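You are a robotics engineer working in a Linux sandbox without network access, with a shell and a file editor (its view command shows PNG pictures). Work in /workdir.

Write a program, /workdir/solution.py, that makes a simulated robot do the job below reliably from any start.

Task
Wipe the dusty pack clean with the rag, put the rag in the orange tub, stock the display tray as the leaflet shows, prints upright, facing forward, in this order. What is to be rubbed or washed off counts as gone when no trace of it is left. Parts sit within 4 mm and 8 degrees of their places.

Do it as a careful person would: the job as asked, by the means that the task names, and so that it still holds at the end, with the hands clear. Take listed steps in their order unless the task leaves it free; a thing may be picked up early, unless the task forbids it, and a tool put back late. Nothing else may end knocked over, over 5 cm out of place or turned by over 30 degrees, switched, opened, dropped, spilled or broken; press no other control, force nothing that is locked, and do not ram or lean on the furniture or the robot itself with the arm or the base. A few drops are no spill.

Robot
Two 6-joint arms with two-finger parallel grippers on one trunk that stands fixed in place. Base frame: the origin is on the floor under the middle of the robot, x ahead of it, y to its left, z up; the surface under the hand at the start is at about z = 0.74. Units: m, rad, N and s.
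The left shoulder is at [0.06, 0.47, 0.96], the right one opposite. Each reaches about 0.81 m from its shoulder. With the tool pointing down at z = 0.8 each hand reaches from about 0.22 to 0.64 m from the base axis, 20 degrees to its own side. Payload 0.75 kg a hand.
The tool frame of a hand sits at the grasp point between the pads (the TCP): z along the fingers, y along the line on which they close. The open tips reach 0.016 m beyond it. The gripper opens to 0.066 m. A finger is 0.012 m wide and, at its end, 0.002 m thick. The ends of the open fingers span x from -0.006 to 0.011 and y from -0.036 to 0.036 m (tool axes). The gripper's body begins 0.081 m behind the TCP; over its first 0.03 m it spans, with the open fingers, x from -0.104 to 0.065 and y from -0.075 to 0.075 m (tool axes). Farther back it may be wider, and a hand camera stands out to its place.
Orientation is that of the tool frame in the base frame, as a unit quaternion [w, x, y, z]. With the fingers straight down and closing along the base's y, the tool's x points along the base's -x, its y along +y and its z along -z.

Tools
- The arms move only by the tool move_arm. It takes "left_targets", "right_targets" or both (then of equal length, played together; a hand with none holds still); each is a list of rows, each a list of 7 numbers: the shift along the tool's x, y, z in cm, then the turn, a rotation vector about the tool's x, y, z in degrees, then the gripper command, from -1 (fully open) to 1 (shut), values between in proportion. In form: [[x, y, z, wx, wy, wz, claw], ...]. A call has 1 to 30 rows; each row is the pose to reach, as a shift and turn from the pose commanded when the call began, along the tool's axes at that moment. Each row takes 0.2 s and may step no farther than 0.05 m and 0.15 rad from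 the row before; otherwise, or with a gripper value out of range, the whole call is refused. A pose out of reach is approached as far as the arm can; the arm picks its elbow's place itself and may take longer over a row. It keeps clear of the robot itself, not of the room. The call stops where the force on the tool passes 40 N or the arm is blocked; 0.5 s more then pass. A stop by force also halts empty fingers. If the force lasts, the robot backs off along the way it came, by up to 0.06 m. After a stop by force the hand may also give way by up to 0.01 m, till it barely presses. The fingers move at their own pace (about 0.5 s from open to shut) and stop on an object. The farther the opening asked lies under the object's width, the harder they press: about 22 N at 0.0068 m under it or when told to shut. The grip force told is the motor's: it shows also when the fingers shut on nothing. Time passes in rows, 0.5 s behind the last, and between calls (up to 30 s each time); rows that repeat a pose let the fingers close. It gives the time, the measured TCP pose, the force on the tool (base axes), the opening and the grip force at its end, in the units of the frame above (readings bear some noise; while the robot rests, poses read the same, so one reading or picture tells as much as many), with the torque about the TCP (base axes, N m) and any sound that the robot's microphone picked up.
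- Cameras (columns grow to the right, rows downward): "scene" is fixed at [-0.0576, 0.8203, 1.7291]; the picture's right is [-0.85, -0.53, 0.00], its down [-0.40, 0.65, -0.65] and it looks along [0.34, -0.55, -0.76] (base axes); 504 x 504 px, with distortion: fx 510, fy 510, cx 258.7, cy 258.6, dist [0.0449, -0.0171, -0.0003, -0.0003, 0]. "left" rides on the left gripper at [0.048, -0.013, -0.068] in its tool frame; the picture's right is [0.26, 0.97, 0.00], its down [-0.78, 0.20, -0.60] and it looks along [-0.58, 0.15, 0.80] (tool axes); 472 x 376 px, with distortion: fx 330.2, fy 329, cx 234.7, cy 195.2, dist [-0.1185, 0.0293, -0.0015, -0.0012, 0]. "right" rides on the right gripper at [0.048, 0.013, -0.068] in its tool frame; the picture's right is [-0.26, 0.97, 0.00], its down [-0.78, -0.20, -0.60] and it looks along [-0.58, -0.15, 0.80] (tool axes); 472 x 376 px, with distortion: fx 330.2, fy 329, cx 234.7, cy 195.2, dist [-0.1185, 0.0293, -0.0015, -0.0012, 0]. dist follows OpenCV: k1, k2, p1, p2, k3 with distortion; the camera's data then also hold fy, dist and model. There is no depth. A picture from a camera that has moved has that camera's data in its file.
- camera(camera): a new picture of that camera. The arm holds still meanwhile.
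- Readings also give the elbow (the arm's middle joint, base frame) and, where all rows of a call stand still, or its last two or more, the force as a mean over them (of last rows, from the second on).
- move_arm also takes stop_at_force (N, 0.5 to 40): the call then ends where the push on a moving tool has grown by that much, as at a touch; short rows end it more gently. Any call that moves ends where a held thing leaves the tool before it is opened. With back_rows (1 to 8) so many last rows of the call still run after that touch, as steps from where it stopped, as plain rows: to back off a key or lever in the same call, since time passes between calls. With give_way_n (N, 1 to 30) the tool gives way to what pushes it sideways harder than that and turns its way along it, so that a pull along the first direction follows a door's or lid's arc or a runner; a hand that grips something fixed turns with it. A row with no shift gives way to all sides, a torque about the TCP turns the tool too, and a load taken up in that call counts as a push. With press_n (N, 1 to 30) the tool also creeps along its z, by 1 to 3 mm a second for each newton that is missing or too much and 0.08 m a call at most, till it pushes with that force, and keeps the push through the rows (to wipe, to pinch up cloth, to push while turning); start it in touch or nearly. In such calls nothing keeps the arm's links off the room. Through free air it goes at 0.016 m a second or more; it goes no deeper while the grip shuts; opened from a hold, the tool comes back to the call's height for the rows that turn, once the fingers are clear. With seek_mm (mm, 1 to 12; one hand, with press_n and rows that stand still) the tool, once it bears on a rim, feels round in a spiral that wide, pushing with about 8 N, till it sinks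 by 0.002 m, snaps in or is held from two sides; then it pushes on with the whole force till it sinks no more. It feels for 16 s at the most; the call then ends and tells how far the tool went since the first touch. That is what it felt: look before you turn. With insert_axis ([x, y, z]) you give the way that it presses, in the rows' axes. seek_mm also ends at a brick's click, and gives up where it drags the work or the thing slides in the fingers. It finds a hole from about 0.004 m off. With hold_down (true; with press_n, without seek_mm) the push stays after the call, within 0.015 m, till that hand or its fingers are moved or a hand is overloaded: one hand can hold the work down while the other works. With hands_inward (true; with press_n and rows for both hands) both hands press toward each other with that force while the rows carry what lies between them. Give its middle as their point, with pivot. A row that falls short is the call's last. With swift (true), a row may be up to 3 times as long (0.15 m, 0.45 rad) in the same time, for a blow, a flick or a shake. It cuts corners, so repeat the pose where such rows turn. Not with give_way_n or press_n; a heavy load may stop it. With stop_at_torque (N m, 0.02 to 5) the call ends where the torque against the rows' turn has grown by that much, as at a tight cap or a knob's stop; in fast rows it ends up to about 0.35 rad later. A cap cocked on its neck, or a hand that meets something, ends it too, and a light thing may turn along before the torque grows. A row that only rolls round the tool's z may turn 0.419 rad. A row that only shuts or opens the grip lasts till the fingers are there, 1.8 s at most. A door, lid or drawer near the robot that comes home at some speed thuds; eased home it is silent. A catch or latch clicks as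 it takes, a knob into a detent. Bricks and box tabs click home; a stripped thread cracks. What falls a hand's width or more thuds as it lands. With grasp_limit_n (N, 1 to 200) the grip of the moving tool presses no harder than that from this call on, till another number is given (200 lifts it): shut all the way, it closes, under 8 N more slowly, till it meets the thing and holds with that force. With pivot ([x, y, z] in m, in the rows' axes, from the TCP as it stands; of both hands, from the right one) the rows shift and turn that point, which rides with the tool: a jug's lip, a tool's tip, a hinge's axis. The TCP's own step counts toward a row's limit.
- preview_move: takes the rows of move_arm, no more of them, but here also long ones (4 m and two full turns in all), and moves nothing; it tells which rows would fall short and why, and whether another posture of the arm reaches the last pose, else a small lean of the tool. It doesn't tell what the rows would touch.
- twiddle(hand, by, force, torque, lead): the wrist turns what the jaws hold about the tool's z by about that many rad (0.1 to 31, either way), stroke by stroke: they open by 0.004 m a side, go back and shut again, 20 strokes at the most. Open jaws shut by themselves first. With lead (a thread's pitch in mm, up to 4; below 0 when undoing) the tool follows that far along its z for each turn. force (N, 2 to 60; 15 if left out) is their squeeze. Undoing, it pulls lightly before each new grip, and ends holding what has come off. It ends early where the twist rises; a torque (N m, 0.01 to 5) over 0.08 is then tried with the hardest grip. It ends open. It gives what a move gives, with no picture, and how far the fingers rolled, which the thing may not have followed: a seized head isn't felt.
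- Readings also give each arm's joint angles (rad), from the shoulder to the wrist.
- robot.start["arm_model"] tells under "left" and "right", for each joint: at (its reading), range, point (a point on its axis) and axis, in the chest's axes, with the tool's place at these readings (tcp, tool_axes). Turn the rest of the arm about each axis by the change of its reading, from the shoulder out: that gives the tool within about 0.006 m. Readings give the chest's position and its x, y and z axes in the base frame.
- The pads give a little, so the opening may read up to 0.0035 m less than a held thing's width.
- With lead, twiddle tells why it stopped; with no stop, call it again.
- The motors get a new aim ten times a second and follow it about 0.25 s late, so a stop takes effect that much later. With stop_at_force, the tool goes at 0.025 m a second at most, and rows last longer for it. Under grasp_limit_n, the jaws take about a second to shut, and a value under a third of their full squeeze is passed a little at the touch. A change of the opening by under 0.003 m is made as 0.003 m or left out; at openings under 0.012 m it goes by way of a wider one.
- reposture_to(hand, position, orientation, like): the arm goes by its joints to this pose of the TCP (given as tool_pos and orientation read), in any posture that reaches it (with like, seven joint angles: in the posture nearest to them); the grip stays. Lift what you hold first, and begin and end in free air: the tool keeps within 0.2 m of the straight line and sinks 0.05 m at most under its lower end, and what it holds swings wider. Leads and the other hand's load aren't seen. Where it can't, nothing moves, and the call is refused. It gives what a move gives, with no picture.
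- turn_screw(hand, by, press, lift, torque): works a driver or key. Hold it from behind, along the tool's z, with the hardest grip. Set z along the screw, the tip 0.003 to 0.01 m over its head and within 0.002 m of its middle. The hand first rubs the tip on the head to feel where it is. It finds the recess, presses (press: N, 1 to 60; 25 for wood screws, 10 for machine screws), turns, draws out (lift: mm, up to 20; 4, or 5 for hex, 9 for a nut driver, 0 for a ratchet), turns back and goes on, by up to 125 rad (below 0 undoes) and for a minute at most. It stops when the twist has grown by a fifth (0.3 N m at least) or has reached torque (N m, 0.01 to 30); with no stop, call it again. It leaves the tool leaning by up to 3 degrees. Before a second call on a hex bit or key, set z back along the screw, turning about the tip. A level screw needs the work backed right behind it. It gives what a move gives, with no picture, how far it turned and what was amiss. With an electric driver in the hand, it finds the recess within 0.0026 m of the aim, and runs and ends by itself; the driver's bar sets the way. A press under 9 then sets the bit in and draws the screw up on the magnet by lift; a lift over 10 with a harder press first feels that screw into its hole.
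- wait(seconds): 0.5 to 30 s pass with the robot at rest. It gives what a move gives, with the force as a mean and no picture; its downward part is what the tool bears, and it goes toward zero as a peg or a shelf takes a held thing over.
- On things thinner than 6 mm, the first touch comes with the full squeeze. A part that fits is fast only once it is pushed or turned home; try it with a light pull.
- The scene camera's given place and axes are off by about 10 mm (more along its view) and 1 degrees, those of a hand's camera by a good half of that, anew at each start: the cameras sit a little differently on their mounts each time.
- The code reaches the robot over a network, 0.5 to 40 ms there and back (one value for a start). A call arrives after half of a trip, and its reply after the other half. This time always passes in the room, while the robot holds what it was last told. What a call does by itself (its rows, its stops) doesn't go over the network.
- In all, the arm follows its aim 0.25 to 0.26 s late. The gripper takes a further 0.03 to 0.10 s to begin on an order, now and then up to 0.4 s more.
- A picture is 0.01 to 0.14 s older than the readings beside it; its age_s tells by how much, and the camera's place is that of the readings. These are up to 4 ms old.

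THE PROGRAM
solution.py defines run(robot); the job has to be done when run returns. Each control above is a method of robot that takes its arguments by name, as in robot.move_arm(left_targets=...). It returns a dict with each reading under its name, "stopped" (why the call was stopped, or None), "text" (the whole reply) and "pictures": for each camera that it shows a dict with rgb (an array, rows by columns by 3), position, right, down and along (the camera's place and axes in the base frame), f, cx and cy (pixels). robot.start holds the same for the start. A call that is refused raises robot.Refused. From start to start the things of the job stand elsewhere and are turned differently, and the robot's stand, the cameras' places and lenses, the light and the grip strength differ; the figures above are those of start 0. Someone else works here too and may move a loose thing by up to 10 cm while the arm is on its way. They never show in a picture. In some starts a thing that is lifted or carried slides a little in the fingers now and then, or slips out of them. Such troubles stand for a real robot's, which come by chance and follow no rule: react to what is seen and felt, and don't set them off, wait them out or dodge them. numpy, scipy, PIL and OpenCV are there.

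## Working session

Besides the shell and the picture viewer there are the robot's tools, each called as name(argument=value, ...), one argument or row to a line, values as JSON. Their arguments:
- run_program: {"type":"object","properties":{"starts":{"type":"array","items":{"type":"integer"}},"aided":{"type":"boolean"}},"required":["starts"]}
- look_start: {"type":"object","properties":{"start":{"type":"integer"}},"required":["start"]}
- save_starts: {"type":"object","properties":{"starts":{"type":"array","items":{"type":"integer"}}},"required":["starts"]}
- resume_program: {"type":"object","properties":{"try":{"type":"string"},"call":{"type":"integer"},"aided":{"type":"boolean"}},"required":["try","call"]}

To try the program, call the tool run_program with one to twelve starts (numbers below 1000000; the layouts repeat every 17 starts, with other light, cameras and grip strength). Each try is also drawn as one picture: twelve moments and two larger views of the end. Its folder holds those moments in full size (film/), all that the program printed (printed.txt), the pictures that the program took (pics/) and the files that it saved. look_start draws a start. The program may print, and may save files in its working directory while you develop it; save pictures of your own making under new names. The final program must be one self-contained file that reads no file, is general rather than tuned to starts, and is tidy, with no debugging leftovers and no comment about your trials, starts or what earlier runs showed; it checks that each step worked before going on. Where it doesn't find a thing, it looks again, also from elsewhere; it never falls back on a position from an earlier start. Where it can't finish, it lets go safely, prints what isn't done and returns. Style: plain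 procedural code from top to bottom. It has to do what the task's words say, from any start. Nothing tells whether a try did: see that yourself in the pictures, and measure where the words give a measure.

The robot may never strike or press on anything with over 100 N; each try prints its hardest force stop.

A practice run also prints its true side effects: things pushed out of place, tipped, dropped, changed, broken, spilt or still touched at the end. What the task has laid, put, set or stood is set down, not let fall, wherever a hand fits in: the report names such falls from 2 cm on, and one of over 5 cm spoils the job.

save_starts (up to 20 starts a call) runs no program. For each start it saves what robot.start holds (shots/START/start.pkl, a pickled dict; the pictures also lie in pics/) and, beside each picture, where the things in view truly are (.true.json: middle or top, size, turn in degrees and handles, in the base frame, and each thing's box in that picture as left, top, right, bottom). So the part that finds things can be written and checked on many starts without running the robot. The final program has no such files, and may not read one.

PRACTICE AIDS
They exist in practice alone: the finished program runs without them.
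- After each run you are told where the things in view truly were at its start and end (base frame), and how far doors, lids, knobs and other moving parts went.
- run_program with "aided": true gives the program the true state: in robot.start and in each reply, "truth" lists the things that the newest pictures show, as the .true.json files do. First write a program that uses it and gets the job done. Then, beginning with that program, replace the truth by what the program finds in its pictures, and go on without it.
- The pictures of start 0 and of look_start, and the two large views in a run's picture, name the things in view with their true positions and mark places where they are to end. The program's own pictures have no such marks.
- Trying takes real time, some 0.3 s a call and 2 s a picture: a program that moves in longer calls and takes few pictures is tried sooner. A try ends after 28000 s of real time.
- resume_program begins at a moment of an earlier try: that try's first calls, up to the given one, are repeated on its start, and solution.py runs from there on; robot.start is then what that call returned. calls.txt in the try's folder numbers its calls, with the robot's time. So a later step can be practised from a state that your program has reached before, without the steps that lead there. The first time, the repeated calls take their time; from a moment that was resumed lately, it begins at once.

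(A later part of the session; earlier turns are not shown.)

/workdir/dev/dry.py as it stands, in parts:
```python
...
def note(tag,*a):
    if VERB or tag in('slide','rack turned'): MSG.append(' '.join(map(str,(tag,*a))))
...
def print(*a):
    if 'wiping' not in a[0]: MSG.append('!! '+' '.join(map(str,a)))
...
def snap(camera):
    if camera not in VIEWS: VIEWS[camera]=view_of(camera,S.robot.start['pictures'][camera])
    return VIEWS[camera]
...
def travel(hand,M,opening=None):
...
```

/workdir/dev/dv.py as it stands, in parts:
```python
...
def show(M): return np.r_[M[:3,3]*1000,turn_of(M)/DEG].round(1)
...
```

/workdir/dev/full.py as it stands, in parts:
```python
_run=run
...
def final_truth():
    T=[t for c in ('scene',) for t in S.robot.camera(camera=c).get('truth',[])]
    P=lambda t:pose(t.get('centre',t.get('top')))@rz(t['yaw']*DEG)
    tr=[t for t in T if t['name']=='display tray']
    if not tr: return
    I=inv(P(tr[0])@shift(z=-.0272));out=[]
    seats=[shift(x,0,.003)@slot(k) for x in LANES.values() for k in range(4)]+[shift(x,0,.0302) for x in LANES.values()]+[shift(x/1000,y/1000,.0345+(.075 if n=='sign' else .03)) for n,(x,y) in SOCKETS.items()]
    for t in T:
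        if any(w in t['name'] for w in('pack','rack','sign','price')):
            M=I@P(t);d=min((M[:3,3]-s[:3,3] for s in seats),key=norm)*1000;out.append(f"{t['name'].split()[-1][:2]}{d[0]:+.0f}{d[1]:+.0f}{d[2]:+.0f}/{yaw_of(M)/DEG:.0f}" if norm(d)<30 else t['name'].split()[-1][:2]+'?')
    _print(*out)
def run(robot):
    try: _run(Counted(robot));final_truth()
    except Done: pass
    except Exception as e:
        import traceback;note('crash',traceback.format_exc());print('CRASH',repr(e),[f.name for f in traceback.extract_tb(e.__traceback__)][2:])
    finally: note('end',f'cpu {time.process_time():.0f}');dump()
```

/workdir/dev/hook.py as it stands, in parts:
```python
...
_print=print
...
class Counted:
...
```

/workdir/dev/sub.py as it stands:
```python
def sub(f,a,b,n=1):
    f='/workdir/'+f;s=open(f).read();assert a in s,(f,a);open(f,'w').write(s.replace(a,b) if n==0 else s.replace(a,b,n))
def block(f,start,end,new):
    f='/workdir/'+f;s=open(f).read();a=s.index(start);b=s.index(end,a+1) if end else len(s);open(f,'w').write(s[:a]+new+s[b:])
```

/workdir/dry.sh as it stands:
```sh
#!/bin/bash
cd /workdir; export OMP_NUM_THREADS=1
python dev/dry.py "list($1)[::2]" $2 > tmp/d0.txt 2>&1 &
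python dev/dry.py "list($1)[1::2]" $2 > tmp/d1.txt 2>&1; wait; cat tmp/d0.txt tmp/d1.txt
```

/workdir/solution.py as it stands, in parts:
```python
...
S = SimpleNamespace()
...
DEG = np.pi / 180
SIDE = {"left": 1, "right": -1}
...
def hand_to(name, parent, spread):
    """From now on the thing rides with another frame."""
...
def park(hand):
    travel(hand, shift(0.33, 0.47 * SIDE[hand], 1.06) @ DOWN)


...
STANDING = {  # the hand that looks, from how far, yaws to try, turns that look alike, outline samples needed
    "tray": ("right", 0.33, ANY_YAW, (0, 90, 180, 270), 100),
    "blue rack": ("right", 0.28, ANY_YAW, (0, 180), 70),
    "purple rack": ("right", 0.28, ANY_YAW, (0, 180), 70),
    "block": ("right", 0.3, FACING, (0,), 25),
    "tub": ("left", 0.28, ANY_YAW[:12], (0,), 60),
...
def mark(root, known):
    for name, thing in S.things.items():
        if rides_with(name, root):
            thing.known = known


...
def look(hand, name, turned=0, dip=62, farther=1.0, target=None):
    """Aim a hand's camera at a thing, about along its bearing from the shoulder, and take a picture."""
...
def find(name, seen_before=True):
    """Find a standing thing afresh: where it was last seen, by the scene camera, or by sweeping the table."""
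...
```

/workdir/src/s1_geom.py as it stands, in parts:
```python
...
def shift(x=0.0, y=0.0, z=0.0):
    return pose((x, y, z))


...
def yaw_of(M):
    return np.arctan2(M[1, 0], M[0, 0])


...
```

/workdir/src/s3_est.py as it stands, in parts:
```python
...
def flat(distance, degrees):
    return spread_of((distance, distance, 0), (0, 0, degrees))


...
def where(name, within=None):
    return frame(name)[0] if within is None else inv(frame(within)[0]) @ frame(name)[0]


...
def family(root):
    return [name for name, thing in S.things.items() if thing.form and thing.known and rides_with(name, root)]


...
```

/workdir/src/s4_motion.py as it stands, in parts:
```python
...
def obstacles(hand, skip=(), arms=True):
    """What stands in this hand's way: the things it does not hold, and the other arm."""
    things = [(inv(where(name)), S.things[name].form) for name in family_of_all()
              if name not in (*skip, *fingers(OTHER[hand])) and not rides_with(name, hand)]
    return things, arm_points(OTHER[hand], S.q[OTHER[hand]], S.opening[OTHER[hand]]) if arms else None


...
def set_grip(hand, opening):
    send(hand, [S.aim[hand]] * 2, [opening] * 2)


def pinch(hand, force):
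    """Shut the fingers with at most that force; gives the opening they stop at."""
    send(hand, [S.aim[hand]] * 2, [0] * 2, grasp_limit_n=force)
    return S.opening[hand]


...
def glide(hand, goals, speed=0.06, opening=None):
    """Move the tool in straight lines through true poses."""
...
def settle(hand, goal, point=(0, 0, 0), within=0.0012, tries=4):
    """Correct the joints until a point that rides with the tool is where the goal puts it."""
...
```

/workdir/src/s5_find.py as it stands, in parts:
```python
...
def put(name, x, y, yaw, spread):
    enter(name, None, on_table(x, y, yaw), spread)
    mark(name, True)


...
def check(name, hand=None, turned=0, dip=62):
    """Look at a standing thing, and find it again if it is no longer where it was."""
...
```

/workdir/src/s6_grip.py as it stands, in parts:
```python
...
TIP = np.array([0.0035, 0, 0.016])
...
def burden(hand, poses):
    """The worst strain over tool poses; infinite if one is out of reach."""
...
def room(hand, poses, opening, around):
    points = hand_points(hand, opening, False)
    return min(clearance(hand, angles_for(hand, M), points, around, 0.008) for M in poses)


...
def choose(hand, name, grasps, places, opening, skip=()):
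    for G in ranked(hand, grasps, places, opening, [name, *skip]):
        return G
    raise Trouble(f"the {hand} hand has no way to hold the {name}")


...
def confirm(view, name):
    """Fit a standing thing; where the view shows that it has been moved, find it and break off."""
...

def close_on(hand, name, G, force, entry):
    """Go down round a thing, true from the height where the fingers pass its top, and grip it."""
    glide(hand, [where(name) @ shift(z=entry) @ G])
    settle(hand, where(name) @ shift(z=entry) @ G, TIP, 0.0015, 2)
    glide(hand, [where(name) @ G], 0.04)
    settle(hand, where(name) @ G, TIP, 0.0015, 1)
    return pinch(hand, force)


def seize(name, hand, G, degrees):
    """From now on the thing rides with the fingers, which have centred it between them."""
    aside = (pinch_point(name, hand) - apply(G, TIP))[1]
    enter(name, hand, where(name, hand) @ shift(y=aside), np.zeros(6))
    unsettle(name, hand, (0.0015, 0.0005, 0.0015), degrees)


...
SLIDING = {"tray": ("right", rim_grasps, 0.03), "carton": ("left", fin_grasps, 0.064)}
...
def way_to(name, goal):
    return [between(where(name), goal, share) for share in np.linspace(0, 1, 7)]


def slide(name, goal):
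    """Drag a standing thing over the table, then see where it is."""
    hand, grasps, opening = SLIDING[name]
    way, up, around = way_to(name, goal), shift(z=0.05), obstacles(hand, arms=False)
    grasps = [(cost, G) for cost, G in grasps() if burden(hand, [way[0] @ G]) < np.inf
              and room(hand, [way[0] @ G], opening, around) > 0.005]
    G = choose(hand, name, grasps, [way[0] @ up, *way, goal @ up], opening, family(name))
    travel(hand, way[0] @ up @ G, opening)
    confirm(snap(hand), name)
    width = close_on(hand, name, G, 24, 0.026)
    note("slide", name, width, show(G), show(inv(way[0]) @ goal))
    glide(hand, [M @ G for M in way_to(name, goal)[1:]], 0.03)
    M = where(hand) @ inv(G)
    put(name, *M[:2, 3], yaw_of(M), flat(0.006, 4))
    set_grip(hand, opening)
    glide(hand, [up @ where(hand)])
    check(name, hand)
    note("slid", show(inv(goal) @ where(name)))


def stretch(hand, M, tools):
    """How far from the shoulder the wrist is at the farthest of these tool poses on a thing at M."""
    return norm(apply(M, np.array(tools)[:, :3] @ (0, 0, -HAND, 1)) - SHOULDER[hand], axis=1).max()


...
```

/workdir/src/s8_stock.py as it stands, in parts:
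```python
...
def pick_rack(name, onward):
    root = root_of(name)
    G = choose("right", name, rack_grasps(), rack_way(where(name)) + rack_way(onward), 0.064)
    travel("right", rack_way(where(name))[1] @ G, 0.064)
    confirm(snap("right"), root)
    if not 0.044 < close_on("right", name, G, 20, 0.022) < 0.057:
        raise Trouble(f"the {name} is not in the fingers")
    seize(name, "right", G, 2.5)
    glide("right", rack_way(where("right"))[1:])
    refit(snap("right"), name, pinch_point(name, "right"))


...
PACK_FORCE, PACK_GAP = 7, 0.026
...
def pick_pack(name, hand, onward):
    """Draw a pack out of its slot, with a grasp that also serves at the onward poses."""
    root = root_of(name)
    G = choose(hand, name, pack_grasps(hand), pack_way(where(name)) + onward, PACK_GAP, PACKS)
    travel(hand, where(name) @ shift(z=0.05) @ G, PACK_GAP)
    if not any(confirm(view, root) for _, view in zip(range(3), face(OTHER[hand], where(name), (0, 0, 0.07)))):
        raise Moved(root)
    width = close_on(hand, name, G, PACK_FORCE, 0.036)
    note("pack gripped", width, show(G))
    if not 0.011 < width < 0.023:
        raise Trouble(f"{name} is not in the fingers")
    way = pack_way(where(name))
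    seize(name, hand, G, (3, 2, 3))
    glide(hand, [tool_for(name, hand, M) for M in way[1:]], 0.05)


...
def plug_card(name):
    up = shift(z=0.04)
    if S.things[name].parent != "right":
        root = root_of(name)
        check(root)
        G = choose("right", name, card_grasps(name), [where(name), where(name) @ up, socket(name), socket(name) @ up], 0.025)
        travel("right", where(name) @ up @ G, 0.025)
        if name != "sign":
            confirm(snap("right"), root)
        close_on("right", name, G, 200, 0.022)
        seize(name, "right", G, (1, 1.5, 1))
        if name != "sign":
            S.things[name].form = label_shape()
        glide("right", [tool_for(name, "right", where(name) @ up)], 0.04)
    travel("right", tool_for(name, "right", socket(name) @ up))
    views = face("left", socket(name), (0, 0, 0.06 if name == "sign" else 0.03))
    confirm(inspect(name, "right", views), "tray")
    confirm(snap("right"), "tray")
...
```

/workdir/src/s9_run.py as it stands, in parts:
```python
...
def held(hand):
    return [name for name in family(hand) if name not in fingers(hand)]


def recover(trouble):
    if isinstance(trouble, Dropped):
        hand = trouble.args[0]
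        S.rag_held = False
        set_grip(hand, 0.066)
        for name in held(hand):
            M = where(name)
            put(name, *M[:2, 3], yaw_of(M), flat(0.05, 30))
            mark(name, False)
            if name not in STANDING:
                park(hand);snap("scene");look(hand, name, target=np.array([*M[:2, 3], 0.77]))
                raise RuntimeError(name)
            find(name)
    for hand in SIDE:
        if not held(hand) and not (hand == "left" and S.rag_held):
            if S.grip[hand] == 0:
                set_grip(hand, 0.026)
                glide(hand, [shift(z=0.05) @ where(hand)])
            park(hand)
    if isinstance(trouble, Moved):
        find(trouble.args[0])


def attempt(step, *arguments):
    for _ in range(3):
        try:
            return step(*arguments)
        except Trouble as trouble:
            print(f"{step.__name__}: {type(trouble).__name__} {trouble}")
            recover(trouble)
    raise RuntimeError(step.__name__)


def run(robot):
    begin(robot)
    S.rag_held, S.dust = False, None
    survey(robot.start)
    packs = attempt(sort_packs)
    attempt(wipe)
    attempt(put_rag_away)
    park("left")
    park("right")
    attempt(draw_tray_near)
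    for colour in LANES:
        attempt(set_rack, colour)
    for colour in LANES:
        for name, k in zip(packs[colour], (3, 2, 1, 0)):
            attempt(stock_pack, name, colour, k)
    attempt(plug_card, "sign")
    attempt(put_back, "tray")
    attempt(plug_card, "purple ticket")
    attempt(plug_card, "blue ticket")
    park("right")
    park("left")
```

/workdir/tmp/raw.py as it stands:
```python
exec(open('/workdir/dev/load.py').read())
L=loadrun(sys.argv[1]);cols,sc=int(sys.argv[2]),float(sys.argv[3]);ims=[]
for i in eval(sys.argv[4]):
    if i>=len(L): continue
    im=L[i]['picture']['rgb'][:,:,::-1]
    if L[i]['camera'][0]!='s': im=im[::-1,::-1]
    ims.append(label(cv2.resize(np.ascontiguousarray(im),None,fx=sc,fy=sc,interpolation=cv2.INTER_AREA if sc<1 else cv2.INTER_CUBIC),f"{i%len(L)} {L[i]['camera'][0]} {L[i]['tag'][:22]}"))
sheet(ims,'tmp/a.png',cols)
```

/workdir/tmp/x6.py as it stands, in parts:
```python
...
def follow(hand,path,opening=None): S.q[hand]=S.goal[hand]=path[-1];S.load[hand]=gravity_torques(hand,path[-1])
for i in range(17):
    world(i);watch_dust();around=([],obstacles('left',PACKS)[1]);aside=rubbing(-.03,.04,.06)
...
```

```bash
cd /workdir && python - <<'E'
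exec(open('dev/sub.py').read())
block('src/s6_grip.py','def close_on(','def seize(','''def close_on(hand, name, G, force, entry):
    """Move in round a thing, true from the entry pose where the fingers pass its edge, and grip it."""
    glide(hand, [where(name) @ entry])
    settle(hand, where(name) @ entry, TIP, 0.0015, 2)
    glide(hand, [where(name) @ G], 0.04)
    settle(hand, where(name) @ G, TIP, 0.0015, 1)
    return pinch(hand, force)


''')
block('src/s6_grip.py','def slide(','def stretch(','''def slide(name, goal):
    """Drag a standing thing over the table, then see where it is."""
    hand, grasps, opening = SLIDING[name]
    here, back, around = where(name), shift(z=-0.07), obstacles(hand, arms=False)
    grasps = [(cost, G) for cost, G in grasps() if burden(hand, [here @ G, here @ G @ back, goal @ G @ back]) < np.inf
              and room(hand, [here @ G, here @ G @ back], opening, around) > 0.008]
    G = choose(hand, name, grasps, way_to(name, goal), opening, family(name))
    travel(hand, here @ G @ back, opening)
    confirm(snap(hand), name)
    width = close_on(hand, name, G, 24, G @ shift(z=-0.032))
    note("slide", name, width, show(G), show(inv(here) @ goal))
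    if width > 0.002:
        glide(hand, [M @ G for M in way_to(name, goal)[1:]], 0.03)
    M = where(hand) @ inv(G)
    put(name, *M[:2, 3], yaw_of(M), flat(0.006, 4))
    set_grip(hand, opening)
    glide(hand, [where(hand) @ back])
    check(name, hand)
    note("slid", show(inv(goal) @ where(name)))


''')
sub('src/s8_stock.py','close_on("right", name, G, 20, 0.022)','close_on("right", name, G, 20, shift(z=0.022) @ G)')
sub('src/s8_stock.py','close_on(hand, name, G, PACK_FORCE, 0.036)','close_on(hand, name, G, PACK_FORCE, shift(z=0.036) @ G)')
sub('src/s8_stock.py','close_on("right", name, G, 200, 0.022)','close_on("right", name, G, 200, shift(z=0.022) @ G)')
E
./dry.sh "[4,5,7,8,11,13,15,16]"
```

```text
== 4 sim 939s cpu 19 worst [(-9, 'l', 'slide<put_back'), (-5, 'l', 'close_on<pick_pack'), (-5, 'l', 'slide<bring_within_reach')]
   slide carton 0.009 [-66.3 -50.9  54.1  -1.6 144.9  -5.1] [-30.9   6.8   0.    0.    0.   21. ]
   slide carton 0.009 [-66.3 -50.9  54.1  -1.6 144.9  -5.1] [ 26.4 -17.4   0.    0.    0.  -21. ]
== 7 sim 985s cpu 20 worst [(-9, 'l', 'slide<bring_within_reach'), (-9, 'l', 'slide<put_back'), (-4, 'l', 'close_on<pick_pack')]
   slide carton 0.009 [-66.3 -50.9  54.1  -1.6 144.9  -5.1] [-2.1 19.9  0.   0.   0.  42. ]
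   slide carton 0.009 [-66.3 -50.9  54.1  -1.6 144.9  -5.1] [-11.8 -16.2   0.    0.    0.  -42. ]
== 11 sim 1044s cpu 22 worst [(-9, 'l', 'slide<bring_within_reach'), (-9, 'r', 'slide<put_back'), (-8, 'l', 'slide<put_back')]
   slide tray 0.009 [ 115.6  -66.5   49.6  120.4 -120.4  -13.7] [-20. -50.   0.   0.   0. -33.]
   rack turned [-74.5 -23.4   0.    0.    0.    0. ]
   slide carton 0.009 [-66.3 -50.9  54.1  -1.6 144.9  -5.1] [20.8  8.2  0.   0.   0.  24. ]
   slide carton 0.009 [-66.3 -50.9  54.1  -1.6 144.9  -5.1] [-22.3   0.9   0.    0.    0.  -24. ]
   slide tray 0.009 [   5.  -101.5   49.2 -161.7   -4.9   43.3] [-10.5  52.8   0.    0.    0.   33. ]
== 15 sim 1018s cpu 21 worst [(-9, 'l', 'slide<put_back'), (-7, 'l', 'close_on<pick_pack'), (-5, 'l', 'slide<bring_within_reach')]
   slide tray 0.009 [  -3.5 -101.6   49.6 -167.    -0.    -0. ] [-19.6 -20.3   0.    0.    0.  -18. ]
   slide carton 0.009 [-66.3 -50.9  54.1  -1.6 144.9  -5.1] [-30.5  29.5   0.    0.    0.   39. ]
   slide carton 0.009 [-66.3 -50.9  54.1  -1.6 144.9  -5.1] [  5.2 -42.1   0.    0.    0.  -39. ]
== 5 sim 1010s cpu 21 worst [(-9, 'l', 'slide<bring_within_reach'), (-9, 'l', 'slide<put_back'), (-9, 'r', 'slide<put_back')]
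   slide tray 0.009 [ 115.6  -66.5   49.6  120.4 -120.4  -13.7] [ -4.2 -29.7   0.    0.    0.  -36. ]
   slide carton 0.009 [-66.3 -50.9  54.1  -1.6 144.9  -5.1] [ 0. 10.  0.  0.  0. 27.]
   slide carton 0.009 [-66.3 -50.9  54.1  -1.6 144.9  -5.1] [ -4.5  -8.9   0.    0.    0.  -27. ]
   slide tray 0.009 [   0.8 -101.7   49.9 -165.7   -2.5   21.8] [-14.1  26.5   0.    0.    0.   36. ]
== 8 sim 918s cpu 18 worst [(-8, 'l', 'slide<bring_within_reach'), (-5, 'l', 'close_on<pick_pack'), (-2, 'l', 'close_on<pick_pack')]
   slide carton 0.009 [-66.3 -50.9  54.1  -1.6 144.9  -5.1] [ -0.7 -10.    0.    0.    0.    9. ]
== 13 sim 935s cpu 19 worst [(-7, 'l', 'slide<bring_within_reach'), (-2, 'l', 'close_on<pick_pack'), (0, 'l', 'pick_pack<stock_pack')]
   slide carton 0.009 [-66.3 -50.9  54.1  -1.6 144.9  -5.1] [ -9.5 -10.5   0.    0.    0.   12. ]
== 16 sim 1012s cpu 21 worst [(-8, 'l', 'slide<bring_within_reach'), (-8, 'l', 'slide<put_back'), (-8, 'r', 'slide<put_back')]
   slide tray 0.009 [ 115.6    3.5   49.6  120.4 -120.4  -13.7] [ -0. -30.   0.   0.   0. -27.]
   slide carton 0.009 [-66.3 -50.9  54.1  -1.6 144.9  -5.1] [-0.  0.  0.  0.  0. 24.]
   slide carton 0.009 [-66.3 -50.9  54.1  -1.6 144.9  -5.1] [ -0.   0.   0.   0.   0. -24.]
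   slide tray 0.009 [   0.8 -101.7   49.9 -165.7   -2.5   21.8] [-13.6  26.7   0.    0.    0.   27. ]
```

```bash
cd /workdir && python - <<'E'
exec(open('dev/sub.py').read())
block('src/s9_run.py','def recover(','def run(','''def recover(trouble):
    lost = [trouble.args[0]] if isinstance(trouble, Lost) else []
    if isinstance(trouble, Dropped):
        hand = trouble.args[0]
        S.rag_held = False
        lost = held(hand)
        for name in lost:
            note("dropped", name, show(where(name)), str([(t['name'], t.get('centre'), t['yaw'], t['tilt']) for t in S.reply.get('truth', []) if 0]))
            hand_to(name, None, np.zeros(6))
            mark(name, False)
    for hand in SIDE:
        if not held(hand) and not (hand == "left" and S.rag_held):
            if S.grip[hand] == 0:
                set_grip(hand, 0.03 if S.opening[hand] < 0.025 else 0.066)
                glide(hand, [where(hand) @ shift(z=-0.04)])
            park(hand)
    for name in lost:
        spot = np.array([*where(name)[:2, 3], 0.78])
        snap("scene")
        for hand in SIDE:
            for turned in (0, 35):
                if not held(hand):
                    look(hand, name, turned, 60, 1.2, spot)
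            park(hand)
        if name in STANDING:
            put(name, *spot[:2], 0, flat(0.05, 30))
            find(name)
        elif isinstance(trouble, Dropped):
            raise RuntimeError(name)
        else:
            raise RuntimeError("lost " + name)
    if isinstance(trouble, Moved):
        find(trouble.args[0])


def attempt(step, *arguments):
    for _ in range(3):
        try:
            return step(*arguments)
        except Trouble as trouble:
            print(f"{step.__name__}{arguments}: {type(trouble).__name__} {trouble}")
            try:
                recover(trouble)
            except RuntimeError:
                return
    raise RuntimeError(step.__name__)


''')
sub('dev/full.py','try: _run(Counted(robot));final_truth()','try: _run(Counted(robot))')
sub('dev/full.py',"finally: note(","finally: final_truth();note(")
sub('dev/full.py',"out.append(f\"{t['name'].split()[-1][:2]}{d[0]:+.0f}{d[1]:+.0f}{d[2]:+.0f}/{yaw_of(M)/DEG:.0f}\" if norm(d)<30 else t['name'].split()[-1][:2]+'?')","out.append(f\"{t['name'].split()[-1][:2]}{norm(d):.1f}\"+(f\"({d[0]:+.0f}{d[1]:+.0f}{d[2]:+.0f}/{yaw_of(M)/DEG:.0f}/{t['tilt']})\" if norm(d)>2.5 else '') if norm(d)<30 else t['name'].split()[-1][:2]+'?')")
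sub('dev/full.py',"    _print(*out)","    _print(*out);note('final',*out)")
E
./mk.sh dev/dv.py dev/hook.py dev/full.py; python -c "import ast;ast.parse(open('solution.py').read())"
```

```text
(no output)
```

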